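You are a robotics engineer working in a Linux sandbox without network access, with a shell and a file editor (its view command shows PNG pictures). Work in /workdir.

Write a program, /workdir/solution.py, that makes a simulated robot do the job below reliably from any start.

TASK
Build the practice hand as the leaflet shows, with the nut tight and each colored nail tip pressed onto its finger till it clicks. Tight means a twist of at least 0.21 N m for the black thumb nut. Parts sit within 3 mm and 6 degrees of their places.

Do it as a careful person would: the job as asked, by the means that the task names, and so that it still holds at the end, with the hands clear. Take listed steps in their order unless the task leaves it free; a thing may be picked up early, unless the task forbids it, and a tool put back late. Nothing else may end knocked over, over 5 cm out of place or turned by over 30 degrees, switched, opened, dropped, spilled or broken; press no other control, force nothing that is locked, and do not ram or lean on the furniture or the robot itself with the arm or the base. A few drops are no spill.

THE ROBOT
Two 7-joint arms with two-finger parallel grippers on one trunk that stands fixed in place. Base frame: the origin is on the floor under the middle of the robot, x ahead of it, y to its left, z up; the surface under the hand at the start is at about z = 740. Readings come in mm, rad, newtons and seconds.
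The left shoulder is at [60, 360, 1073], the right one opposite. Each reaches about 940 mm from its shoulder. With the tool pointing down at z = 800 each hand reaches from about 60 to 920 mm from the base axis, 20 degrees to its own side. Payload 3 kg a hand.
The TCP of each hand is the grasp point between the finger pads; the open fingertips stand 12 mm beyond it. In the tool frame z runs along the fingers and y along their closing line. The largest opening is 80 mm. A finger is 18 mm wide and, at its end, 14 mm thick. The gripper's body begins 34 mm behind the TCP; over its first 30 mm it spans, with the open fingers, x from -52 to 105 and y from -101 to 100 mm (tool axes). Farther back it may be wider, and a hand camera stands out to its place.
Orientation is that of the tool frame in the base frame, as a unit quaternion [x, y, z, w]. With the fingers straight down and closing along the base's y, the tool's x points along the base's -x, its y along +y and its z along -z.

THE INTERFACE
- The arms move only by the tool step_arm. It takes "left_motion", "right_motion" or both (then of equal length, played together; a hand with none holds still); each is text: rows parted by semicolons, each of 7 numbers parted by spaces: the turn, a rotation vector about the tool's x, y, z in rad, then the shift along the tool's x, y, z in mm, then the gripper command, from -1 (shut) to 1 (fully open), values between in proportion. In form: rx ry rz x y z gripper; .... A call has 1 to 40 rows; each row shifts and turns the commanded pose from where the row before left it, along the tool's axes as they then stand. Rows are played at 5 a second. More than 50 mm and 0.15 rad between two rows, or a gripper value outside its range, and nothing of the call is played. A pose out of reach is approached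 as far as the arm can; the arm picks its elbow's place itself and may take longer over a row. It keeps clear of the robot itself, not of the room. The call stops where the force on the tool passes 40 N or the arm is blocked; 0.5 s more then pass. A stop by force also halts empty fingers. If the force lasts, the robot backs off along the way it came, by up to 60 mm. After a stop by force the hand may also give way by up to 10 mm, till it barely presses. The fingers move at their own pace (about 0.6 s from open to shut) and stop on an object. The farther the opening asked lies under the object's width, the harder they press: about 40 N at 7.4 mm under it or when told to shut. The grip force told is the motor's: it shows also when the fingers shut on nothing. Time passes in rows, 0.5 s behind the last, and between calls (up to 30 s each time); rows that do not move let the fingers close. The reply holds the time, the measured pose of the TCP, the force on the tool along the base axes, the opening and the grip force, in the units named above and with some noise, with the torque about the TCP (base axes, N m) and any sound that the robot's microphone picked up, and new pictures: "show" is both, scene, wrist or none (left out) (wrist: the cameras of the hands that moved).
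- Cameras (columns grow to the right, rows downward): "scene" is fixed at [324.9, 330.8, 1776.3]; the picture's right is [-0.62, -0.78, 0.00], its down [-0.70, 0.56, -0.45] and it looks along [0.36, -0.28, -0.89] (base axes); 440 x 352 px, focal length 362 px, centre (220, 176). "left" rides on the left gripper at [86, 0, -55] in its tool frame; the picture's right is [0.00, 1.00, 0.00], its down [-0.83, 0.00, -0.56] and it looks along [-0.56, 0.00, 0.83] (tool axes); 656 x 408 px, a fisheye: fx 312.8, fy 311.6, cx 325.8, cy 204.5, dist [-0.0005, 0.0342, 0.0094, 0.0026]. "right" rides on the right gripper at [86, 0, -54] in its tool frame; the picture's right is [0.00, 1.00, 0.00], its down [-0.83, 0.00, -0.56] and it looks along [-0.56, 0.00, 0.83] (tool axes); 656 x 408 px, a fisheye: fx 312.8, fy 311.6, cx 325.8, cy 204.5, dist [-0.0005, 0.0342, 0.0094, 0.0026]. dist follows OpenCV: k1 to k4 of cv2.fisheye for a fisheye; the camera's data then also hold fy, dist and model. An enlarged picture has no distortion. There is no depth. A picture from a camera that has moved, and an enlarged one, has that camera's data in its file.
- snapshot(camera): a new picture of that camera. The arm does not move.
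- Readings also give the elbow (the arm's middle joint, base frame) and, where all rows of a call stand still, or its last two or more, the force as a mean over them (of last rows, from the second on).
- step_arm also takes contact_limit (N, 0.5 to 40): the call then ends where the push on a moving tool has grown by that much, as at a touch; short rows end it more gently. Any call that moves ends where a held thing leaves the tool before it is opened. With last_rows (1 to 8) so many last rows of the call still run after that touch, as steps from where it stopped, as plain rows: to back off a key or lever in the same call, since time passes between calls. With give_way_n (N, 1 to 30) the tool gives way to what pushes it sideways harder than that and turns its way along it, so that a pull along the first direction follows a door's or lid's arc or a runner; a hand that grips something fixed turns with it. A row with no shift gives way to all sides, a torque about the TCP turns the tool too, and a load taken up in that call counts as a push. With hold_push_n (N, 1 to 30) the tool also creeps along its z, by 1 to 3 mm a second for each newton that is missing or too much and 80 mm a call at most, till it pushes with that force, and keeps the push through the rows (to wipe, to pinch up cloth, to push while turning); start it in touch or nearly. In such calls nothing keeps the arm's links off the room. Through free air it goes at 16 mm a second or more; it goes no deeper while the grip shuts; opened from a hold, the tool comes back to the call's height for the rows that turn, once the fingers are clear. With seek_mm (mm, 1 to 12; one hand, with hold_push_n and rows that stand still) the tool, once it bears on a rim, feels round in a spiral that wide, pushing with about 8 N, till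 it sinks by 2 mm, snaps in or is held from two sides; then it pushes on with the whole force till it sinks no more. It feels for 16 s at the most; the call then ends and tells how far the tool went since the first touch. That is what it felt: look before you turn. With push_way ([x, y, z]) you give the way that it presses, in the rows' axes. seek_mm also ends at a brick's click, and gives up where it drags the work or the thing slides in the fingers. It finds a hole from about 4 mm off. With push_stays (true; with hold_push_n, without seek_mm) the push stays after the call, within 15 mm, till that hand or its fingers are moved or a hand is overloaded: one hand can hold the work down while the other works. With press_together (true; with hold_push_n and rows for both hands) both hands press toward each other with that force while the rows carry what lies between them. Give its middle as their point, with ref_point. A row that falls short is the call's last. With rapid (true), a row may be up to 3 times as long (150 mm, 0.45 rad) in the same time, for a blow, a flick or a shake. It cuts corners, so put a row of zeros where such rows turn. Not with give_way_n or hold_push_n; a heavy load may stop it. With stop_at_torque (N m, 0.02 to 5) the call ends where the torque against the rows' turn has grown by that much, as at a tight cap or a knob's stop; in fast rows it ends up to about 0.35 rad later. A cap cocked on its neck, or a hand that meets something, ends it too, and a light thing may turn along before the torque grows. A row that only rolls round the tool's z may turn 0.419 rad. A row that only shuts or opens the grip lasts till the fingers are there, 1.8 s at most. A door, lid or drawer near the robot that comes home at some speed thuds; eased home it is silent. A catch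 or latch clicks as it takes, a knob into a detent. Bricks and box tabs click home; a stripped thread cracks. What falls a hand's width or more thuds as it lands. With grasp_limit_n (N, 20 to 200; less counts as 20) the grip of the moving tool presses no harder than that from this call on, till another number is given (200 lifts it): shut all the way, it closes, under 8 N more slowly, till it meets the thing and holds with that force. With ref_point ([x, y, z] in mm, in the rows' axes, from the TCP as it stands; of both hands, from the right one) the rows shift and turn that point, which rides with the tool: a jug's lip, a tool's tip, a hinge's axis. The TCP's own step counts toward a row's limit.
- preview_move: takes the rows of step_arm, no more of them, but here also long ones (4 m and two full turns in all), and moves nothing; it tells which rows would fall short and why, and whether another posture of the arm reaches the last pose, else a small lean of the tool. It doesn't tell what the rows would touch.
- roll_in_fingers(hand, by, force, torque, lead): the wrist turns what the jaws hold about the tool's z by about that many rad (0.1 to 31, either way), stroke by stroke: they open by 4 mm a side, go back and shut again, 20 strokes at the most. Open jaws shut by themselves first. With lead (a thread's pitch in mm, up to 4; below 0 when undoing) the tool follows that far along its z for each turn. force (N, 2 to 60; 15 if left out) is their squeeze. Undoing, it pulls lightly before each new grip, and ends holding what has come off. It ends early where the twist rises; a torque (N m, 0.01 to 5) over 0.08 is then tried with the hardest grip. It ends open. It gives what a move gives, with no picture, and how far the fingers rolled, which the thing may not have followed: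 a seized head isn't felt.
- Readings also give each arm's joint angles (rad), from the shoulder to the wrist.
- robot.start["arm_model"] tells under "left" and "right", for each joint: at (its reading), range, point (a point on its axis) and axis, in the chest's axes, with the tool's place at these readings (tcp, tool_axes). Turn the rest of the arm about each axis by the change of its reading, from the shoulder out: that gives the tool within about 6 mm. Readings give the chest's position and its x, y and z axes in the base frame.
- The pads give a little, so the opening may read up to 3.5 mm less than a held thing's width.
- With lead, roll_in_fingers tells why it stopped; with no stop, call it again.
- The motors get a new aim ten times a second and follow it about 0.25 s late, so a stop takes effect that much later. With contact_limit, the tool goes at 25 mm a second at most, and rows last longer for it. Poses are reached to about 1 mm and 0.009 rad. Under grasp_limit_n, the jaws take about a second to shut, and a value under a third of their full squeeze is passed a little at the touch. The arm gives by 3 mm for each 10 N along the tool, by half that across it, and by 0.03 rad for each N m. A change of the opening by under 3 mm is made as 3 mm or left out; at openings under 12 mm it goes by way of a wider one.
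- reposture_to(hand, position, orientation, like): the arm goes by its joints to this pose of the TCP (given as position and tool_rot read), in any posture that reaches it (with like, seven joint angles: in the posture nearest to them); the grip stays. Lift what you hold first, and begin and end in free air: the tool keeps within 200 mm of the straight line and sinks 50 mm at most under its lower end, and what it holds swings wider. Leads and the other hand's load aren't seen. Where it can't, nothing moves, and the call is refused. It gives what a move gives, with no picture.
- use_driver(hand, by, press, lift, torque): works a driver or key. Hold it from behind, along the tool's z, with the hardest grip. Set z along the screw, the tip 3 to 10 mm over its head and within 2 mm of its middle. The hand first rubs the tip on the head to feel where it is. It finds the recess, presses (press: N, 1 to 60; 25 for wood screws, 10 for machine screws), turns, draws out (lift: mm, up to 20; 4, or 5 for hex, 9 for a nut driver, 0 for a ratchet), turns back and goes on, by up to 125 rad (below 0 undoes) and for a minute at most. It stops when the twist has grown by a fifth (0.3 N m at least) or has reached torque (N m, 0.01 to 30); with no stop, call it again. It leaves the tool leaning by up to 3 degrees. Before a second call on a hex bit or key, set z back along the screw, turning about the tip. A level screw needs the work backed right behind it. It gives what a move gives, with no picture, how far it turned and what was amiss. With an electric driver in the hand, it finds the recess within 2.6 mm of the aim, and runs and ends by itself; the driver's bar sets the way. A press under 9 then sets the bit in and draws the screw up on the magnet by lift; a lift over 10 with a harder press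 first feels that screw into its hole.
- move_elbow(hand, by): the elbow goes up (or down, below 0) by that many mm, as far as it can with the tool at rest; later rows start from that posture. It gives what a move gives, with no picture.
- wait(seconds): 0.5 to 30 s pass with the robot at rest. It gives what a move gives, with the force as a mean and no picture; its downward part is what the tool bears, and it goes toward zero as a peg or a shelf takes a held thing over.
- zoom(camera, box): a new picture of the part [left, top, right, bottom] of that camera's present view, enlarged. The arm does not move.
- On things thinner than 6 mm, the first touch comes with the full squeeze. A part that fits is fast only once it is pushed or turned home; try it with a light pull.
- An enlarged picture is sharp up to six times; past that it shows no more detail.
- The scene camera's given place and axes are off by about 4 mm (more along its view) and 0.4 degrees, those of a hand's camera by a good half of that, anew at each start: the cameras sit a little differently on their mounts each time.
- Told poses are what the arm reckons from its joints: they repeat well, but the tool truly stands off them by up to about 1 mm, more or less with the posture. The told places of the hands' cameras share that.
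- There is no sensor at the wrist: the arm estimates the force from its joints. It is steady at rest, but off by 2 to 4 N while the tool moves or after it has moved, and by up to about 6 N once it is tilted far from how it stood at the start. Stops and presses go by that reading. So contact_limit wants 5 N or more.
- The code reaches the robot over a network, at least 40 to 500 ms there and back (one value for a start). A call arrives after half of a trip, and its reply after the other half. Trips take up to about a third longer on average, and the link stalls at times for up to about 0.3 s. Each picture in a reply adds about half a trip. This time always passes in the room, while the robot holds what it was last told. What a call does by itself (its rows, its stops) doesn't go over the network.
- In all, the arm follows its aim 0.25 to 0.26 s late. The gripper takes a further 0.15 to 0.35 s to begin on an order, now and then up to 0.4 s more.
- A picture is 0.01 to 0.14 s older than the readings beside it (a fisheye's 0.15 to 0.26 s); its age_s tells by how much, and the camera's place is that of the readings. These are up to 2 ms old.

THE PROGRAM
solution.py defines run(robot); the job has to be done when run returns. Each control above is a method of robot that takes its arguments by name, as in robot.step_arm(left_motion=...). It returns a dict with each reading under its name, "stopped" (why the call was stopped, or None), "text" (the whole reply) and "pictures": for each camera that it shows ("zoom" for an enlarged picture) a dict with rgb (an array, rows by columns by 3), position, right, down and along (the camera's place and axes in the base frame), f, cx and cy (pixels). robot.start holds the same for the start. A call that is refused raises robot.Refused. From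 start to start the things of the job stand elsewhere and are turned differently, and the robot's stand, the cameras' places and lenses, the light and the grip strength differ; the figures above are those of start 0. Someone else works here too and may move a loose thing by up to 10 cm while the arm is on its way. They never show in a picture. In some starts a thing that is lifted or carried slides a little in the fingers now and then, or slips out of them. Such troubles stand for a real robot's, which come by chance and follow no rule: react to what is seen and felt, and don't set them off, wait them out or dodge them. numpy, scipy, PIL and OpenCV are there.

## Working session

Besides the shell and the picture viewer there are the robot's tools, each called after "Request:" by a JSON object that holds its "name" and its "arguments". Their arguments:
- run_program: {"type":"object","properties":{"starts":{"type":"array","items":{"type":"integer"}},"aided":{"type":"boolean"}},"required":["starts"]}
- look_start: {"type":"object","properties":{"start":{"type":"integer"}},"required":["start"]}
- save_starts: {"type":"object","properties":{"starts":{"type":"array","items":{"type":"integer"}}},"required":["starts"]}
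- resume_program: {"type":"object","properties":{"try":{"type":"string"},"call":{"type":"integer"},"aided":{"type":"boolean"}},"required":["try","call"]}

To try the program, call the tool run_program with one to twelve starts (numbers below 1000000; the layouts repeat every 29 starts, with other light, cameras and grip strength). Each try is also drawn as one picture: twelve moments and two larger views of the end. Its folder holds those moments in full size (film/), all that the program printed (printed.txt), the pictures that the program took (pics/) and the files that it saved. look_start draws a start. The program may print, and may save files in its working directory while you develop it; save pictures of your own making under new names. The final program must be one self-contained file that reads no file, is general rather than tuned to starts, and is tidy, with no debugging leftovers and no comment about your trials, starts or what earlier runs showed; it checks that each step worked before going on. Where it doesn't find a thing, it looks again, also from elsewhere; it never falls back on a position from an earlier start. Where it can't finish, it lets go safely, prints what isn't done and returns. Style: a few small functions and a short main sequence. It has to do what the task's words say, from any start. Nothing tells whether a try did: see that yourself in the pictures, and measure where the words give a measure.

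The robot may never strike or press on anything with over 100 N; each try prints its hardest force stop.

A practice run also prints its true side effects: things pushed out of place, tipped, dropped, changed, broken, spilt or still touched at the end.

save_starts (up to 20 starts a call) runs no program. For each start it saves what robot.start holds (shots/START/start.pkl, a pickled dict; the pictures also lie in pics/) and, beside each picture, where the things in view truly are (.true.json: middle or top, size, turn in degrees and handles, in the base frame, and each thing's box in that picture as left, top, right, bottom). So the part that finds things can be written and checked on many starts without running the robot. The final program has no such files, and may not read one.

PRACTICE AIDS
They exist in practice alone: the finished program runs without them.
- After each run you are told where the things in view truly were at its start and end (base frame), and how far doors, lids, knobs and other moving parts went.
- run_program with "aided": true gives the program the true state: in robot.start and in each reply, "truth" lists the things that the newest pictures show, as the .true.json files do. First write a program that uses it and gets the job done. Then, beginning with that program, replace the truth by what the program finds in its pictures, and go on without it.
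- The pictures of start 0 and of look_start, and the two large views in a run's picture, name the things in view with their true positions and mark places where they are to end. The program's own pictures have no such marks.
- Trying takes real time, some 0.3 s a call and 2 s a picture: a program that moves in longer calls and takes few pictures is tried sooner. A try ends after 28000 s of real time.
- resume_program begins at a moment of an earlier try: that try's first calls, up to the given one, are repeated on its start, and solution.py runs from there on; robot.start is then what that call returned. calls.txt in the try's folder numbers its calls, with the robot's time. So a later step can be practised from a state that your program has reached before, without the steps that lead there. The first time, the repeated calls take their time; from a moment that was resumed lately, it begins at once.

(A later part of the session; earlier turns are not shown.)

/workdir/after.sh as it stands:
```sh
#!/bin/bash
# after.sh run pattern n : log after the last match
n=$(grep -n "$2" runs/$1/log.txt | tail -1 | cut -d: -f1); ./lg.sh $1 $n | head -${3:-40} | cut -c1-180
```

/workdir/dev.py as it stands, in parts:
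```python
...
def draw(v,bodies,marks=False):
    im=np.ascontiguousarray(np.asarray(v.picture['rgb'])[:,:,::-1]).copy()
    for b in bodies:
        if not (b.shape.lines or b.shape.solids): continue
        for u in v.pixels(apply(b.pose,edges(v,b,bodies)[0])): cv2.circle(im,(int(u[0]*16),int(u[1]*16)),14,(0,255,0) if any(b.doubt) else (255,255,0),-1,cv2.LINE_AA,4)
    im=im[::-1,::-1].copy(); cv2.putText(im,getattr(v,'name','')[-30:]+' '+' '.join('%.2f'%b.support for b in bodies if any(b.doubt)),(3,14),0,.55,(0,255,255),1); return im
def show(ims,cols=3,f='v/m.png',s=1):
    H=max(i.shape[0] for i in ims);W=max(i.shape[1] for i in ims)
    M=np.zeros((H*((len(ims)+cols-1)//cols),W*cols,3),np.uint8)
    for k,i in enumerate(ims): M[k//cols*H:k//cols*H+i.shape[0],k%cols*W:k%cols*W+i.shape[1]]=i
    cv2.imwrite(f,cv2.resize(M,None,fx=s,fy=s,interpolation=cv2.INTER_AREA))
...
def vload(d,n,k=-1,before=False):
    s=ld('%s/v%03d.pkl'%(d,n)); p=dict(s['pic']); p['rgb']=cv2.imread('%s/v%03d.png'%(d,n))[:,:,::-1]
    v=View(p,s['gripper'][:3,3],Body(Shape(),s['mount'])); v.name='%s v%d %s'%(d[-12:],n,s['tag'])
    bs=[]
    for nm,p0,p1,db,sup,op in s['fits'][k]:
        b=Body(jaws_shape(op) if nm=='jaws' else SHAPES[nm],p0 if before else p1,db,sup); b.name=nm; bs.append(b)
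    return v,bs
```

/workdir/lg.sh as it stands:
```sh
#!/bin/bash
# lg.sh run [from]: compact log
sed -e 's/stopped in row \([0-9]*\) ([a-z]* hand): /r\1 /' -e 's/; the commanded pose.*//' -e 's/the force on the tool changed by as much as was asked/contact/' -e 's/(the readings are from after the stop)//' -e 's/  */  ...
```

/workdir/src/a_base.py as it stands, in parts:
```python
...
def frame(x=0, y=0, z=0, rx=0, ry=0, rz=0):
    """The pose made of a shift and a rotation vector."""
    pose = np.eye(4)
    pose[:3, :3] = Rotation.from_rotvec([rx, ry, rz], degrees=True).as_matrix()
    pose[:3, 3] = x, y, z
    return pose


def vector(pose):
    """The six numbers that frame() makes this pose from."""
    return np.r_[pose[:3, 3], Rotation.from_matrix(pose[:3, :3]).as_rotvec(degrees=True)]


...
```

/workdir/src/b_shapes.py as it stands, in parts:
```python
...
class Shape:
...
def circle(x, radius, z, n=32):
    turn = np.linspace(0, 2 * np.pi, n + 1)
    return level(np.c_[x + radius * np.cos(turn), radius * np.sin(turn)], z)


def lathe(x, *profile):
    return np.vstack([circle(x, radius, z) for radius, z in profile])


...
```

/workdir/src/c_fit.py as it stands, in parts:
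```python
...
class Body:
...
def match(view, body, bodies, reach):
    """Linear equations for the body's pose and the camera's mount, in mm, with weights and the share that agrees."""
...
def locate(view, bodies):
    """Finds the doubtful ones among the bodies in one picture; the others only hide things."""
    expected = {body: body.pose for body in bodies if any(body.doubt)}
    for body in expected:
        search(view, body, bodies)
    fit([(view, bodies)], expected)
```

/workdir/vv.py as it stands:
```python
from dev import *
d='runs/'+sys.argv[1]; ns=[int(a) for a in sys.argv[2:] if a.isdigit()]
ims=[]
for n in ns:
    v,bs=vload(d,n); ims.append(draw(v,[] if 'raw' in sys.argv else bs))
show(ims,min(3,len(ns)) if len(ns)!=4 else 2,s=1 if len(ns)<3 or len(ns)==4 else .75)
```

```bash
cd /workdir; ./after.sh 030_start12 "INJECT nut" 70; grep -h -A1 "EXAMINE" runs/026_*/log.txt runs/028_*/log.txt runs/030_*/log.txt | grep -v "^--" | paste - - | sed -e 's/  */ /g' -e 's/\[ /[/g' | awk '{print}' | sed -e 's/.*EXAMINE \([a-z]*\) .*sup \([0-9.]* [0-9.]*\).*mine-true \(\[[^]]*\]\).*tilt \([0-9]*\).*/\1 \2 \3 tilt \4/' | sort | head -220
```

```text
[220] INJECT nut far 44 [727.11 5.63 816.08 0.09 -0.08 56.68]
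[221] LOST nut it slipped out of the jaws
[227] best v62 nut of 1 at [780.02 30.21 753.45 0.16 2.44 46.76] sup 0.54
[227] best v62 nut of 1 at [780.78 30.81 752.63 0.19 2.26 46.58] sup 0.56
[227] best v62 nut of 1 at [782.17 31.95 751.11 0. 0. 46.33] sup 0.54
[228] best v63 nut of 1 at [689.68 25.92 763.45 4.09 21.79 142.25] sup 0.25
[228] best v63 nut of 1 at [689.7 25.5 763.13 4.46 23.31 142.24] sup 0.21
[229] best v64 nut of 1 at [796.11 41.32 737.45 2.83 1.6 -95.96] sup 0.54
[229] best v64 nut of 1 at [796.2 41.76 737.46 -8.36 1.88 -95.53] sup 0.66
[231] fit v65 nut moved [ 3.96 0.45 -0.21 0.33 2.08 0.07] at [796.24 37.76 737.51 -6.37 3.17 -95.61] sup 0.63
[231] gap 5.9 [0.33 2.08 0.07]
[231] EXAMINE nut [786.69 35.25 748.01 -8.36 1.88 -95.53] sup 0.66 0.63
[231] TRUTH nut mine-true [ 0.61 -0.23 -2.06] yaw 177.3 tilt 180 true [787.0, 36.0, 758.0] -3.0 [750.0, 766.0]
[231] TRANSFER nut left roll 0 grip [ -1.37 -0.5 14.85 2.09 -11.88 19.93] there [ 1.2 -0.64 4.81 0. -0. 0. ] open 39
[234] fit v66 nut moved [-2.09 -0.93 -0.29 0. -0. 0.06] at [785.93 37.4 747.67 -8.36 1.88 -95.47] sup 0.62
[236] left cl9 t 533.2 [786.9, 39.5, 767.8] F [-0.2, 0.0, 0.3] w 39.0 STOP None {}
[237] fit v67 nut moved [ 1.27 0.76 -0.74 0. 0. 0.17] at [786.48 36.01 746.94 -8.35 1.89 -95.3 ] sup 0.57
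[237] TRUTH nut mine-true [ 0.4 0.53 -3.13] yaw 177.5 tilt 180 true [787.0, 36.0, 758.0] -3.0 [750.0, 766.0]
[237] correct [ 0.92 -1.12 -1.19]
[238] left cl7 t 534.9 [787.1, 38.3, 766.6] F [-0.4, 0.4, 0.4] w 39.0 STOP None {}
[240] ASIDE nut [700. 130.34 740.08 -0. -0. -90. ] roll 0 drop 0.0
[241] left {} t 539.6 [773.5, 40.4, 824.1] F [-0.8, 0.5, 0.5] w 0.0 STOP r5 the held thing left the tool
[241] LOST nut it slipped out of the jaws
[246] best v68 nut of 1 at [ 791.88 53.21 746.63 -7.04 7.59 -163.67] sup 0.62
[246] best v68 nut of 1 at [ 791.26 53.16 747.49 -0.74 0.54 -163.86] sup 0.74
[246] best v68 nut of 1 at [ 791.46 53.06 747.32 -0. 0. -163.91] sup 0.73
[247] best v69 nut of 1 at [767.01 65.07 779.07 0.18 -4.39 -31.54] sup 0.57
[247] best v69 nut of 1 at [766.28 63.6 778.94 -10.28 -1.62 -31.89] sup 0.61
[248] best v70 nut of 1 at [ 700.34 54.09 772.09 16.04 7.64 -106.89] sup 0.44
[248] best v70 nut of 1 at [ 700.29 54.33 772.51 16.44 8.08 -106.61] sup 0.41
[250] fit v71 nut moved [ 1.02 0.72 0.42 -0.11 -0.79 -0.19] at [ 790.68 52.09 747.74 -1.16 -0.01 -164.09] sup 0.79
[250] gap 5.0 [-0.11 -0.79 -0.19]
[250] EXAMINE nut [ 796.41 50.83 740.08 -0. 0. -163.91] sup 0.73 0.79
[250] TRUTH nut mine-true [ 4.41 -1.17 -9.92] yaw 111.1 tilt 180 true [792.0, 52.0, 758.0] -5.0 [750.0, 766.0]
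[250] EXC Failed('there is no way to get at it') @ run:1525 > insist:1389 > build_in:1360 > pick:1237 > drag_out:1184
[112] EXAMINE index [523.06 -98.27 739.67 1.17 0.39 -88.67] gap -0.3 sup 0.94	[112] TRUTH index mine-true [-0.41 -0.19 -0.01] yaw 0.3 tilt 0 true [525.0, -72.0, 749.0] -179.0 [740.0, 758.0]
[122] EXAMINE index [568.15 -86.53 757.04 -143.39 108.7 -0.11] gap -1.1 sup 0.78	[122] TRUTH index mine-true [-0.05 2.09 -0.82] yaw 166.0 tilt 180 true [559.0, -64.0, 749.0] 16.0 [740.0, 758.0]
[138] EXAMINE middle [740.52 -362.36 741.26 -0.42 -0.67 85.3 ] gap 1.0 sup 0.92	[138] TRUTH middle mine-true [-1.13 -0.91 1. ] yaw 0.3 tilt 0 true [739.0, -392.0, 749.0] -5.0 [740.0, 758.0]
[143] EXAMINE index [544.23 -94. 755.32 -155.64 89.39 2.67] gap -2.5 sup 0.75	[143] TRUTH index mine-true [0.93 0.69 -1.72] yaw 28.7 tilt 180 true [528.0, -73.0, 749.0] 29.0 [740.0, 758.0]
[153] EXAMINE middle [498.12 -149.13 758.63 -149.22 100.08 -1.25] gap 0.8 sup 0.90	[153] TRUTH middle mine-true [-1.4 1.17 0.52] yaw 111.9 tilt 178 true [488.0, -122.0, 749.0] 22.0 [739.0, 759.0]
[162] EXAMINE thumb [695.59 -216.49 739.05 -1.21 -0.09 149.68] gap -1.2 sup 0.93	[162] TRUTH thumb mine-true [0.79 -0.66 -0.8 ] yaw -0.3 tilt 0 true [713.0, -223.0, 749.0] 60.0 [740.0, 758.0]
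[164] EXAMINE index [553.26 -77.09 756.34 123.22 -34.35 -10.73] gap -1.3 sup 0.84	[164] TRUTH index mine-true [-0.38 0.07 -0.39] yaw -164.6 tilt 127 true [527.0, -72.0, 751.0] 55.0 [734.0, 769.0]
[172] EXAMINE ring [545.23 -228.66 738.25 1.08 0.41 -105.53] gap -1.6 sup 0.89	[172] TRUTH ring mine-true [0.88 0.75 -1.45] yaw 0.5 tilt 0 true [551.0, -203.0, 749.0] 164.0 [740.0, 758.0]
[174] EXAMINE middle [475.9 -190.2 757.23 -117.37 64.75 -33.35] gap 0.5 sup 0.86	[174] TRUTH middle mine-true [-0.95 0.28 1.14] yaw 170.5 tilt 127 true [467.0, -161.0, 749.0] 35.0 [734.0, 765.0]
[178] EXAMINE middle [595.11 -74.44 739.53 0.55 0.22 43.3 ] gap -2.1 sup 0.82	[178] TRUTH middle mine-true [-2.14 -0.49 -0.62] yaw 0.3 tilt 0 true [575.0, -95.0, 749.0] -47.0 [740.0, 758.0]
[186] EXAMINE index [552.36 -83.26 746.69 87.21 -23.89 -24.56] gap -2.3 sup 0.84	[186] TRUTH index mine-true [0.37 0.63 -1.87] yaw 85.8 tilt 90 true [525.0, -78.0, 751.0] 153.0 [740.0, 762.0]
[196] EXAMINE middle [475.98 -191.87 749.46 -80.06 46.74 -47.22] gap 0.7 sup 0.88	[196] TRUTH middle mine-true [-1.43 1.15 0.61] yaw 86.7 tilt 90 true [470.0, -162.0, 749.0] 123.0 [740.0, 758.0]
[199] EXAMINE cover [609.77 -131.25 739.23 -0.31 -0.19 0.09] gap -1.0 sup 0.77	[199] TRUTH cover mine-true [-0.25 -0.21 -0.26] yaw 0.1 tilt 0 true [614.0, -131.0, 746.0] -90.0 [740.0, 753.0]
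[208] EXAMINE index [553.75 -79.7 744.41 56.36 -14.98 -27.8 ] gap -0.6 sup 0.86	[208] TRUTH index mine-true [-1.02 0.06 0.15] yaw -0.4 tilt 58 true [529.0, -72.0, 751.0] -120.0 [737.0, 765.0]
[214] EXAMINE middle [477.31 -183.96 743.86 -52.98 26.78 -49.1 ] gap -0.9 sup 0.87	[214] TRUTH middle mine-true [0.22 1.17 -0.43] yaw -0.8 tilt 58 true [465.0, -156.0, 749.0] -143.0 [737.0, 761.0]
[230] EXAMINE index [549.62 -85.52 738.96 0.41 0.59 -30.43] gap -1.4 sup 0.81	[230] TRUTH index mine-true [-0.77 0.58 -0.88] yaw -0.4 tilt 0 true [529.0, -71.0, 749.0] -120.0 [740.0, 758.0]
[236] EXAMINE middle [481.2 -189.03 740. 0.97 -0.01 -59.06] gap 0.1 sup 0.92	[236] TRUTH middle mine-true [-0.6 1.13 0.09] yaw -0.1 tilt 0 true [466.0, -164.0, 749.0] -149.0 [740.0, 758.0]
[263] EXAMINE cover [740.28 41.86 748.93 -0.68 -0.61 -50.05] gap 8.1 sup 0.66	[263] TRUTH cover mine-true [-0.18 -0.11 -0.51] yaw -0.0 tilt 0 true [743.0, 39.0, 756.0] -140.0 [750.0, 763.0]
[279] EXAMINE cover [738.58 42.95 749.12 -0.05 -0.63 -64.71] gap 8.5 sup 0.80	[279] TRUTH cover mine-true [1.23 0.37 -0.35] yaw 0.3 tilt 0 true [739.0, 39.0, 756.0] -155.0 [750.0, 763.0]
[297] EXAMINE cover [666.72 193.01 740.03 0.23 0.07 -92.43] gap -0.2 sup 0.79	[297] TRUTH cover mine-true [0.54 -0. 0.51] yaw 0.6 tilt 0 true [666.0, 189.0, 746.0] 177.0 [740.0, 753.0]
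[308] EXAMINE orange [656.49 261.56 738.85 -1.12 -1.09 111.92] gap -1.2 sup 1.00	[308] TRUTH orange mine-true [0.82 -1.46 -1.3 ] yaw -0.1 tilt 0 true [658.0, 257.0, 744.0] 22.0 [740.0, 747.0]
[32] EXAMINE thumb [764.09 -74.02 740.83 -0.29 -0.45 118.78] gap 0.5 sup 0.93	[32] TRUTH thumb mine-true [0.06 -1.64 0.71] yaw -0.2 tilt 0 true [776.0, -88.0, 749.0] 29.0 [740.0, 758.0]
[336] EXAMINE purple [446.81 -100.56 736.81 3.2 -1.91 -0.85] gap -4.8 sup 0.92	[336] TRUTH purple mine-true [1.21 0.33 -3.59] yaw -0.9 tilt 0 true [439.0, -101.0, 744.0] -90.0 [740.0, 747.0]
[402] EXAMINE teal [716.25 158.47 737.3 6.71 -1.36 -28.84] gap -3.6 sup 0.79	[402] TRUTH teal mine-true [1.38 0.19 -2.86] yaw 0.1 tilt 0 true [709.0, 161.0, 744.0] -119.0 [740.0, 747.0]
[412] EXAMINE purple [591.4 201.47 746.77 177.77 17.34 2.12] gap -0.9 sup 0.91	[412] TRUTH purple mine-true [0.15 0.14 -1.19] yaw -100.4 tilt 180 true [585.0, 200.0, 744.0] 100.0 [740.0, 747.0]
[417] EXAMINE teal [718.4 162.29 738.52 3.87 -1.87 -25.58] gap -2.2 sup 0.94	[417] TRUTH teal mine-true [0.38 -0.13 -1.78] yaw 0.4 tilt 0 true [712.0, 165.0, 744.0] -116.0 [740.0, 747.0]
[443] EXAMINE purple [446.36 13.58 738.74 -1.86 -0.26 -1.18] gap -1.5 sup 0.97	[443] TRUTH purple mine-true [-0.13 -0.17 -1.47] yaw -0.2 tilt 0 true [440.0, 14.0, 744.0] -91.0 [740.0, 747.0]
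[47] EXAMINE thumb [766.4 -73.24 740.85 -0.47 -0.31 117.98] gap 0.6 sup 0.94	[47] TRUTH thumb mine-true [0.14 -1. 0.79] yaw -0.0 tilt 0 true [778.0, -88.0, 749.0] 28.0 [740.0, 758.0]
[480] EXAMINE pink [679.69 208.92 746.98 176.37 24.79 1.82] gap -0.6 sup 0.97	[480] TRUTH pink mine-true [-0.44 0.02 -0.94] yaw -131.5 tilt 180 true [674.0, 207.0, 744.0] 105.0 [740.0, 747.0]
[511] EXAMINE pink [446.54 -31.67 740.19 0.42 -0.59 60.38] gap -0.0 sup 1.00	[511] TRUTH pink mine-true [-0.68 -0.34 -0.06] yaw 0.4 tilt 0 true [444.0, -37.0, 744.0] -30.0 [740.0, 747.0]
[529] EXAMINE pink [447.94 -31.99 739.71 -0.88 -1.41 60.4 ] gap -0.6 sup 0.99	[529] TRUTH pink mine-true [-0.36 -0.62 -0.55] yaw 0.4 tilt 0 true [445.0, -37.0, 744.0] -30.0 [740.0, 747.0]
[547] EXAMINE pink [448.46 -31.68 738.57 -7.45 -5.56 60.72] gap -2.7 sup 0.86	[547] TRUTH pink mine-true [-0.23 -0.11 -1.76] yaw 0.9 tilt 0 true [445.0, -37.0, 744.0] -30.0 [740.0, 747.0]
[565] EXAMINE pink [451.64 -33.25 738.75 -5.49 -4.22 59.31] gap -2.3 sup 0.94	[565] TRUTH pink mine-true [-0.06 -0.65 -1.55] yaw 0.4 tilt 0 true [448.0, -38.0, 744.0] -31.0 [740.0, 747.0]
[583] EXAMINE pink [464.74 -41.56 737.91 -4.93 -4.63 64.8 ] gap -3.1 sup 0.93	[583] TRUTH pink mine-true [0.58 -0.32 -2.42] yaw 0.9 tilt 0 true [461.0, -47.0, 744.0] -26.0 [740.0, 747.0]
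[598] EXAMINE pink [473.01 -45.4 739.43 -1.69 -2.49 66.58] gap -1.1 sup 0.97	[598] TRUTH pink mine-true [-0.75 -0.34 -0.87] yaw 0.6 tilt 0 true [471.0, -51.0, 744.0] -24.0 [740.0, 747.0]
[615] EXAMINE pink [474.09 -42.56 739.24 -2.14 -2.91 64.82] gap -1.4 sup 0.99	[615] TRUTH pink mine-true [-0.89 -0.41 -1.08] yaw 0.8 tilt 0 true [472.0, -48.0, 744.0] -26.0 [740.0, 747.0]
[62] EXAMINE thumb [766.74 -74.51 739.28 -1.58 0.31 118.89] gap -0.9 sup 0.90	[62] TRUTH thumb mine-true [0.65 -0.94 -0.42] yaw -1.1 tilt 0 true [778.0, -89.0, 749.0] 30.0 [740.0, 758.0]
[74] EXAMINE index [418.04 -59.5 739.03 0.33 0.01 -50.84] gap -2.6 sup 0.91	[74] TRUTH index mine-true [-1.8 0.17 -1.04] yaw 0.2 tilt 0 true [405.0, -38.0, 749.0] -141.0 [740.0, 758.0]
[77] EXAMINE thumb [763.54 -77.08 739.01 -1.46 0.12 124.32] gap -1.2 sup 0.91	[77] TRUTH thumb mine-true [0.86 -1.33 -0.75] yaw -0.7 tilt 0 true [776.0, -90.0, 749.0] 35.0 [740.0, 758.0]
[90] EXAMINE index [764.7 -220.32 739.89 0.07 -0.33 95.89] gap -0.3 sup 0.86	[90] TRUTH index mine-true [1.15 0.36 -0.38] yaw -0.1 tilt 0 true [764.0, -247.0, 749.0] 6.0 [740.0, 758.0]
[93] EXAMINE index [539.5 -102.41 745.1 -43.27 29.93 -67. ] gap 0.1 sup 0.89	[93] TRUTH index mine-true [-0.18 0.08 0.76] yaw 1.3 tilt 49 true [539.0, -75.0, 748.0] -163.0 [733.0, 763.0]
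[97] EXAMINE thumb [570.11 -214.74 739.59 0.77 0.02 -85.53] gap -0.3 sup 0.92	[97] TRUTH thumb mine-true [-0.51 0.34 -0.43] yaw 0.5 tilt 0 true [566.0, -196.0, 749.0] -176.0 [740.0, 758.0]
cover 0.57 0.64 [65.47 -37.33 -10.2 ] tilt 0
cover 0.60 0.79 [1.28 -0.08 -0.89] tilt 3
cover 0.61 0.59 [0.41 -44.34 -38.09] tilt 0
cover 0.62 0.56 [-305.52 55.85 -10.53] tilt 0
cover 0.62 0.56 [-306.73 56.3 -8.95] tilt 0
cover 0.63 0.54 [-305.65 56.13 -10.21] tilt 0
cover 0.63 0.54 [-306.59 56.38 -9.1 ] tilt 0
cover 0.63 0.55 [-306.51 56.29 -9.15] tilt 0
cover 0.64 0.55 [-306.78 56.34 -8.41] tilt 0
cover 0.64 0.58 [-306.56 56.63 -8.96] tilt 0
cover 0.64 0.87 [-1.59 -1.62 2.66] tilt 0
cover 0.65 0.67 [-71.87 -199.08 -12.31] tilt 0
cover 0.70 0.84 [-0.67 -0.18 0.96] tilt 7
cover 0.76 0.81 [-0.12 0.3 -1.66] tilt 0
cover 0.86 0.85 [0.27 -0.03 0.11] tilt 8
cover 0.86 0.86 [0.16 -0.94 0.78] tilt 0
cover 0.86 0.89 [-0.08 -0.52 0.61] tilt 9
cover 0.87 0.86 [0.11 -1.07 0.81] tilt 0
cover 0.87 0.88 [0.89 -0.79 0.78] tilt 0
cover 0.91 0.93 [-2.88 1.84 1.97] tilt 0
index 0.95 0.88 [-0.96 0.63 0.16] tilt 0
index 0.95 0.95 [0.24 0.99 -0.31] tilt 0
index 0.95 0.95 [0.74 0.89 -0.99] tilt 27
index 0.96 0.93 [-1.19 1.87 0.14] tilt 0
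little 0.82 0.82 [-1.08 0.09 0.23] tilt 180
little 0.85 0.93 [-0.64 -1.23 0.61] tilt 90
little 0.87 0.90 [-0.66 -1.39 1.03] tilt 60
little 0.89 0.91 [-0.9 -1.36 0.95] tilt 125
little 0.92 0.96 [0.8 0.21 -0.22] tilt 0
little 0.96 0.96 [-1.24 -1.33 0.23] tilt 0
little 0.96 0.97 [0.18 -0.19 -0.31] tilt 0
little 0.96 0.99 [0.65 -0.73 -0.08] tilt 0
little 0.97 0.97 [-1.92 0.49 1.32] tilt 0
middle 0.89 0.94 [-1.28 -0.21 0.65] tilt 58
middle 0.90 0.98 [0.6 1.03 0.18] tilt 0
middle 0.91 0.99 [0.89 -0.03 -0.15] tilt 0
middle 0.93 0.96 [-1.13 1.08 0.25] tilt 6
middle 0.94 0.97 [-1.26 0.01 0.46] tilt 13
middle 0.95 0.93 [-1.31 0.2 -0.34] tilt 0
middle 0.97 0.95 [-0.67 0.66 -0.15] tilt 0
middle 0.97 0.95 [0.35 1.09 -0.31] tilt 0
middle 0.97 0.96 [-1.86 -0.86 -0.31] tilt 0
middle 0.99 0.96 [-1.69 0.55 0.95] tilt 0
middle 1.00 0.99 [-0.82 0.27 0.95] tilt 0
nut 0.56 0.73 [-2.83 -2.56 2.58] tilt 0
nut 0.60 0.62 [-0.56 0.76 1.01] tilt 0
nut 0.62 0.75 [-1.17 -0.29 2.56] tilt 0
nut 0.66 0.63 [0.61 -0.23 -2.06] tilt 180
nut 0.73 0.79 [4.41 -1.17 -9.92] tilt 180
nut 0.84 0.83 [0.36 -1.15 1.47] tilt 0
orange 0.79 0.83 [-0.2 4.46 -9.12] tilt 136
orange 0.91 0.99 [0.99 -0.85 -0.33] tilt 180
orange 0.94 0.93 [-1.25 -0.03 1.3 ] tilt 180
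orange 0.95 0.96 [-1.17 -0.2 -0.23] tilt 0
orange 0.95 0.98 [0.66 -0.95 -0.33] tilt 180
orange 0.97 0.67 [-1.17 -0.42 1.88] tilt 0
orange 0.97 0.96 [-1.66 -0.33 0.91] tilt 180
orange 0.97 0.98 [1.46 -1.18 -0.33] tilt 180
orange 0.98 0.96 [-3.04 -0.88 1.3 ] tilt 180
orange 0.98 0.97 [-1.3 0.06 0.92] tilt 180
orange 0.98 0.98 [1.7 -0.72 -0.33] tilt 180
orange 0.99 0.99 [-0.74 1.1 -0.17] tilt 0
orange 0.99 0.99 [0.32 -0.34 -0.33] tilt 0
orange 0.99 1.00 [-0.07 1.83 -0.17] tilt 0
orange 0.99 1.00 [-0.25 -1.01 0.92] tilt 0
orange 0.99 1.00 [-1.47 0.63 1.3 ] tilt 0
orange 0.99 1.00 [0.87 -0.01 -1.85] tilt 0
orange 0.99 1.00 [1.87 -0.03 -0.33] tilt 0
orange 1.00 1.00 [-0.56 -0.75 0.78] tilt 0
orange 1.00 1.00 [0.31 1.22 -0.17] tilt 0
palm 0.96 0.99 [0.15 1.68 0.82] tilt 17
palm 0.98 0.96 [0.12 0.06 -0.14] tilt 0
palm 0.98 0.99 [-0.17 1.24 -0.42] tilt 0
palm 0.98 0.99 [-0.26 0.98 0.6 ] tilt 0
palm 0.99 0.98 [0.04 0. -0.14] tilt 0
palm 0.99 0.98 [1.03 0.28 -1.38] tilt 0
palm 0.99 0.99 [-0.33 -0.49 -0.43] tilt 0
palm 0.99 0.99 [-1.06 1.59 0.6 ] tilt 0
palm 0.99 0.99 [-1.09 0.38 -0.43] tilt 0
palm 0.99 0.99 [0.08 1.4 -0.66] tilt 0
palm 0.99 0.99 [0.59 0.89 -0.66] tilt 0
pink 0.94 1.00 [-0.97 1.08 -0.17] tilt 0
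pink 0.96 0.96 [-1.1 -0.17 -0.28] tilt 180
pink 0.99 0.98 [-1.11 0.02 0.18] tilt 0
pink 0.99 0.99 [-0.15 -0.16 -0.33] tilt 0
pink 0.99 1.00 [-0.13 0.94 -0.22] tilt 0
pink 0.99 1.00 [-0.2 -0.27 -0.22] tilt 0
pink 0.99 1.00 [-0.56 -0.29 -0.22] tilt 0
pink 0.99 1.00 [-1.27 -0.19 -0.23] tilt 0
pink 1.00 0.97 [-0.08 0.73 -0.22] tilt 0
pink 1.00 0.98 [-0.55 0.5 -0.22] tilt 0
pink 1.00 1.00 [-0.03 -0.36 -0.22] tilt 0
pink 1.00 1.00 [-0.04 0.64 -0.22] tilt 0
pink 1.00 1.00 [-0.08 -0.54 -0.22] tilt 0
pink 1.00 1.00 [-0.37 0.01 -0.22] tilt 0
pink 1.00 1.00 [0.15 -0.26 -0.22] tilt 0
pink 1.00 1.00 [0.29 0.12 -0.22] tilt 0
purple 0.92 0.97 [-1.61 0.37 1.3 ] tilt 180
purple 0.96 0.91 [-0.78 1.11 0.02] tilt 0
purple 0.98 0.92 [-0.34 0.34 -0.22] tilt 0
purple 0.99 0.98 [-0.94 0.77 -0.23] tilt 0
purple 0.99 0.99 [-3.33 -1.18 1.3 ] tilt 0
purple 0.99 1.00 [-1.79 -0.19 -0.34] tilt 0
purple 0.99 1.00 [0.44 -0.37 -0.33] tilt 0
purple 1.00 1.00 [-0.19 0.83 0.12] tilt 0
purple 1.00 1.00 [0.99 0.33 -0.33] tilt 0
red 0.91 0.96 [-0.02 0.74 0.04] tilt 180
red 0.94 0.92 [-0.85 -0.3 -0.23] tilt 0
red 0.98 0.91 [-0.39 0.71 -1.49] tilt 0
red 0.98 1.00 [-0.55 0.47 -0.25] tilt 0
red 0.99 0.97 [-1.05 0.17 -0.17] tilt 0
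red 0.99 1.00 [0.47 -0.46 0.09] tilt 0
ring 0.64 0.76 [4.72 -1.18 3.74] tilt 90
ring 0.90 0.88 [0.84 -0.98 0.5 ] tilt 90
ring 0.94 0.89 [-1.86 0.03 -0.21] tilt 58
ring 0.94 0.96 [-0.21 -0.8 -0.88] tilt 0
ring 0.95 0.94 [-0.01 1.09 -0.32] tilt 0
ring 0.95 0.94 [-1.31 -0.72 -0.54] tilt 6
ring 0.95 0.95 [-2.22 -0.19 -0.31] tilt 0
ring 0.96 0.98 [1.37 -0.38 -0.2 ] tilt 0
ring 0.97 0.93 [0.95 -1.16 -0.03] tilt 58
ring 0.97 0.94 [-3.34 0.97 1.32] tilt 0
ring 0.97 1.00 [-0.68 0.36 -0.2 ] tilt 0
ring 0.99 0.99 [1.01 -0.44 -0.2 ] tilt 0
teal 0.96 0.94 [-1.49 0.26 1.3 ] tilt 0
teal 0.97 0.78 [-1.17 1.5 0.4 ] tilt 0
teal 0.97 0.93 [-1.44 0.06 1.3 ] tilt 0
teal 0.97 0.96 [-1.02 -0.38 -0.17] tilt 180
teal 0.97 0.99 [-0.92 1.64 -0.23] tilt 0
teal 0.97 0.99 [-1.29 0.01 -0.23] tilt 0
teal 0.98 0.98 [-0.77 0.89 -0.34] tilt 0
teal 0.98 0.99 [0.7 0.8 0.18] tilt 0
teal 0.99 0.97 [-1.96 0.96 0.66] tilt 0
teal 0.99 0.98 [-2.99 1.25 2.83] tilt 0
teal 0.99 0.99 [-2.28 0.71 -0.23] tilt 0
teal 1.00 0.99 [0.07 0.37 -0.17] tilt 0
thumb 0.69 0.80 [-0.17 0.84 0.73] tilt 128
thumb 0.76 0.76 [-2.16 0.86 -0.89] tilt 138
thumb 0.79 0.92 [-0.12 0.89 1.7 ] tilt 90
thumb 0.89 0.89 [0.05 1. 0.68] tilt 90
thumb 0.90 0.90 [-0.24 1.51 0.8 ] tilt 56
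thumb 0.90 0.95 [1.4 -1.22 -0.02] tilt 41
thumb 0.91 0.95 [-0.06 1.48 0.18] tilt 41
thumb 0.92 0.94 [0.47 2.46 -0.11] tilt 90
thumb 0.93 0.96 [0.27 1.83 0.21] tilt 0
thumb 0.93 0.98 [1.03 0.36 0.12] tilt 0
thumb 0.94 0.92 [-0.65 -1.12 0.23] tilt 0
thumb 0.97 0.94 [-0.66 1.44 -0.22] tilt 0
thumb 0.97 0.94 [-1.4 0.6 -0.31] tilt 0
thumb 0.97 0.96 [-0.77 0.23 0.3 ] tilt 0
thumb 0.97 0.96 [-1.04 0.12 0.15] tilt 0
thumb 0.97 0.97 [-1.83 -0.78 0.15] tilt 0
thumb 0.98 0.95 [-0.54 -0.16 0.3 ] tilt 0
thumb 0.98 0.98 [0.43 -0.83 0.09] tilt 0
```

```bash
cd /workdir; python3 vv.py 030_start12 62 64 65 68 71 67
```

```text
(no output)
```

View /workdir/v/m.png

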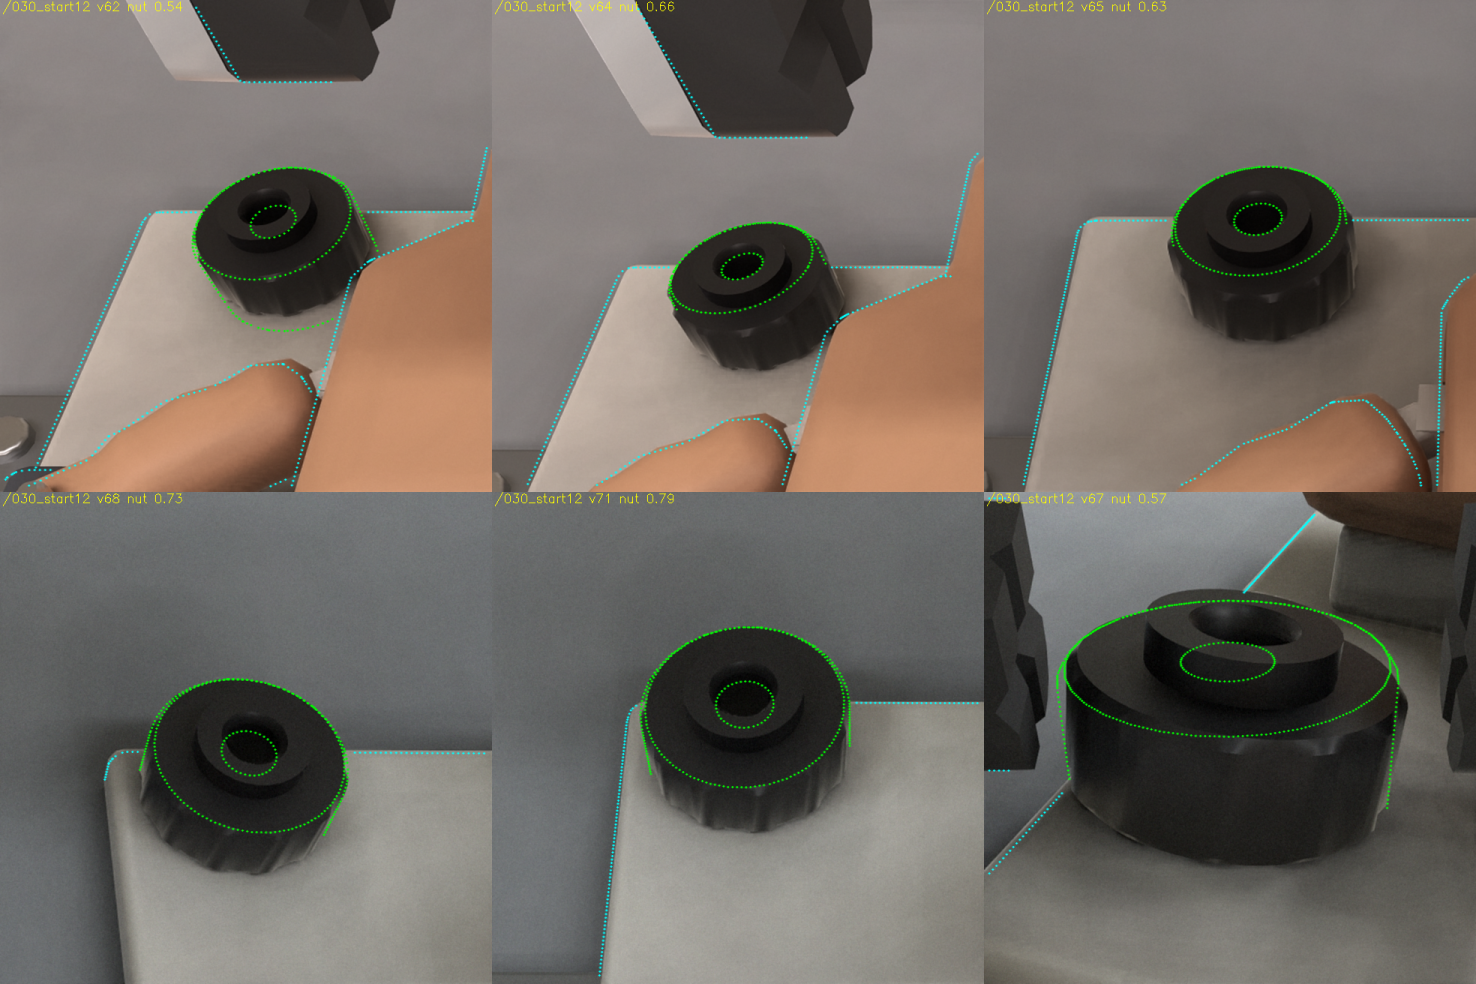

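```bash
cd /workdir; cat > t16.py <<'E'
from dev import *
def nut(rc,hc,R,ch,rh):
    return Shape(lines=[circle(0, rh, 16), circle(0, R-ch, 16), circle(0,rh,0), circle(0,rc,0)],
                 solids=[lathe(0, (R-ch, hc), (R, hc+ch), (R, 16 - ch), (R-ch, 16)), lathe(0,(rc,0),(rc,hc))])
V=[(n,)+vload('runs/030_start12',n) for n in (62,65,68,71,67)]
tr={62:(787,36),65:(787,36),67:(787,36),68:(792,52),71:(792,52)}
def ev(p,show_=False):
    s=nut(*p); out=[]; ims=[]
    for n,v,bs in V:
        b=Body(s,frame(*tr[n],766,rx=180),(1.5,1.5,.5,.01,.01,.01)); locate(v,[b,*bs[1:]]); b.doubt=(.5,.5,1,.01,.01,.01); locate(v,[b,*bs[1:]])
        _,off,mm=match(v,b,[b,*bs[1:]],5)
        out.append((b.support,np.nanmean(np.minimum(abs(off),.6)))); ims.append(draw(v,[b,*bs[1:]]))
        if show_: print(n,vector(b.pose),b.support)
    if show_: show(ims,3,s=.75)
    return np.mean(out,0)
p=[9,3,15.8,.8,4.35]
for it in range(2):
  for k,steps in enumerate([(-.6,-.3,.3,.6),(-.6,-.3,.3,.6,1),(-.4,-.2,.2),(-.3,.3,.6),(-.3,.3,.6)]):
    best=(ev(p)[1],p)
    for d in steps:
        q=list(p); q[k]+=d; e=ev(q)[1]
        if e<best[0]: best=(e,q)
    p=best[1]; print(k,p,best[0])
print(ev(p,True))
E
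python3 t16.py
```

```text
0 [9.3, 3, 15.8, 0.8, 4.35] 0.185155124384038
1 [9.3, 2.7, 15.8, 0.8, 4.35] 0.18360625634575412
2 [9.3, 2.7, 15.8, 0.8, 4.35] 0.18360625634575412
3 [9.3, 2.7, 15.8, 0.8, 4.35] 0.18360625634575412
4 [9.3, 2.7, 15.8, 0.8, 4.05] 0.16776460940294963
0 [9.3, 2.7, 15.8, 0.8, 4.05] 0.16776460940294963
1 [9.3, 2.7, 15.8, 0.8, 4.05] 0.16776460940294963
2 [9.3, 2.7, 15.8, 0.8, 4.05] 0.16776460940294963
3 [9.3, 2.7, 15.8, 0.8, 4.05] 0.16776460940294963
4 [9.3, 2.7, 15.8, 0.8, 4.05] 0.16776460940294963
62 [786.19  34.9  765.71 180.    -0.    -0.  ] 0.45454545454545453
65 [786.2   35.49 766.   180.    -0.    -0.  ] 0.5368852459016393
68 [ 791.53   53.08  765.79 -180.     -0.      0.  ] 0.5598455598455598
71 [ 791.04   52.15  765.88 -180.     -0.      0.  ] 0.5789473684210527
67 [ 787.87   33.41  765.17 -180.      0.      0.  ] 0.825974025974026
[0.59 0.17]
```

View /workdir/v/m.png

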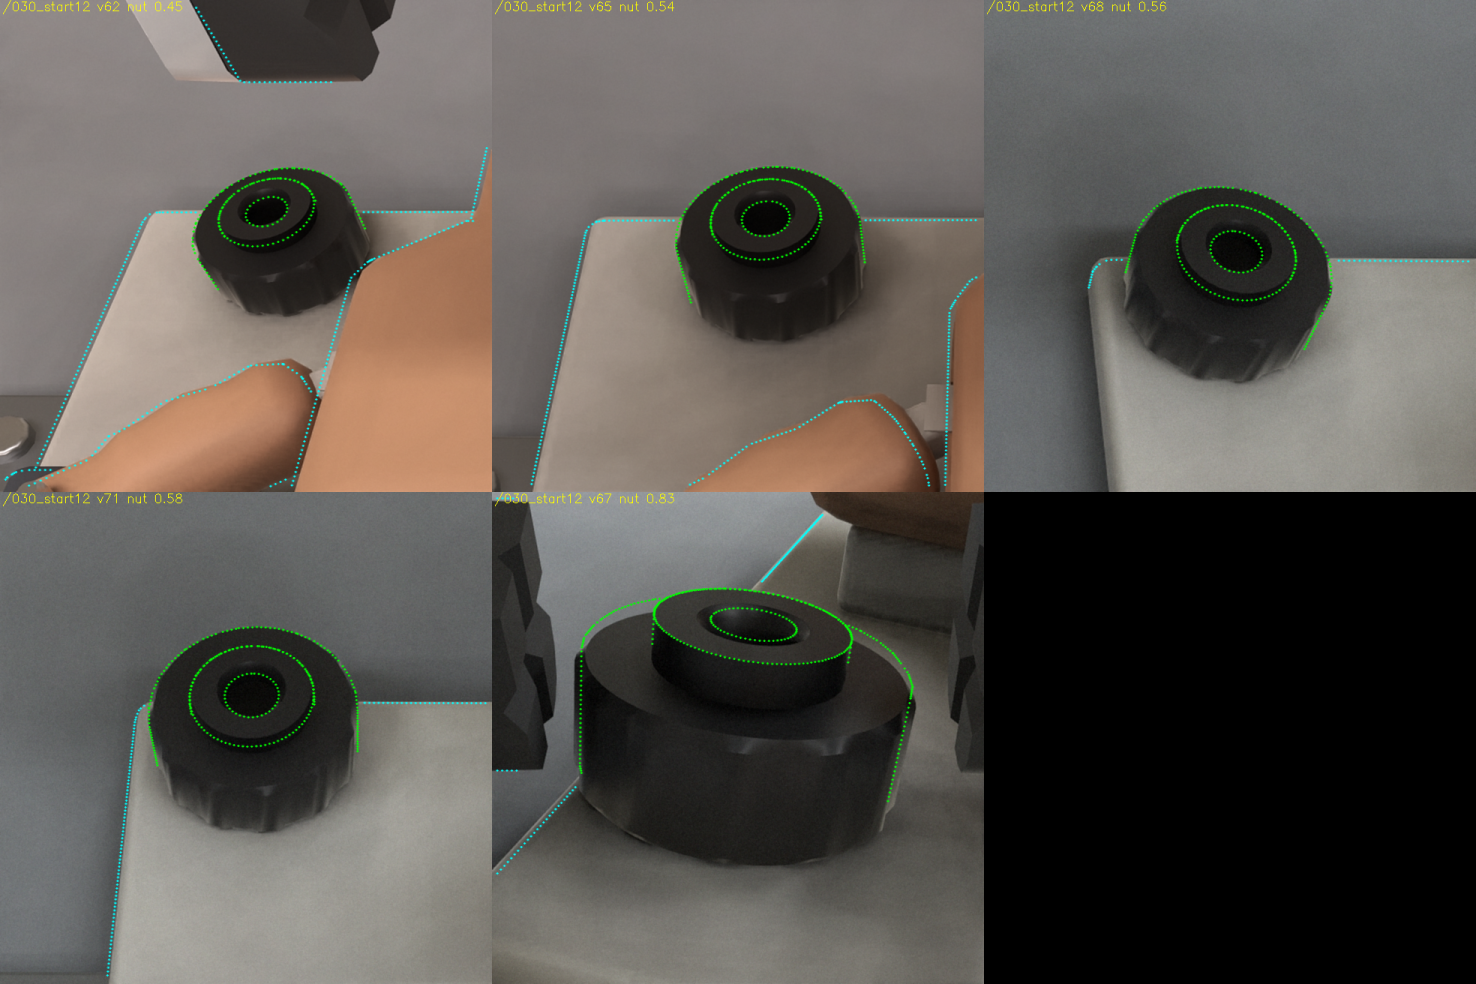

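```bash
cd /workdir; sed -i -e 's/V=\[(n,)+vload.*/V=[(n,v,[b for b in bs if b.name!="stand"]) for n in (62,65,68,71,67) for v,bs in [vload("runs\/030_start12",n)]]/' -e 's/^p=.*/p=[9,4,15.8,.8,4.35]/' -e 's/(-.3,.3,.6)\]/(-.3,.3,.6,.9)]/' t16.py; python3 t16.py
```

```text
0 [9, 4, 15.8, 0.8, 4.35] 0.19280363824110353
1 [9, 4, 15.8, 0.8, 4.35] 0.19280363824110353
2 [9, 4, 16.0, 0.8, 4.35] 0.18494958581003934
3 [9, 4, 16.0, 1.1, 4.35] 0.18406891970052278
4 [9, 4, 16.0, 1.1, 5.25] 0.15958453204853668
0 [9, 4, 16.0, 1.1, 5.25] 0.15958453204853668
1 [9, 4, 16.0, 1.1, 5.25] 0.15958453204853668
2 [9, 4, 16.0, 1.1, 5.25] 0.15958453204853668
3 [9, 4, 16.0, 1.1, 5.25] 0.15958453204853668
4 [9, 4, 16.0, 1.1, 5.25] 0.15958453204853668
62 [ 787.48   35.7   765.82 -180.      0.      0.  ] 0.6169354838709677
65 [ 787.36   35.71  766.22 -180.      0.     -0.  ] 0.6546546546546547
68 [ 792.32   52.7   766.12 -180.      0.      0.  ] 0.6973293768545994
71 [ 792.12   52.27  765.89 -180.     -0.      0.  ] 0.7047353760445683
67 [ 787.14   36.57  766.29 -180.     -0.      0.  ] 0.9726962457337884
[0.73 0.16]
```

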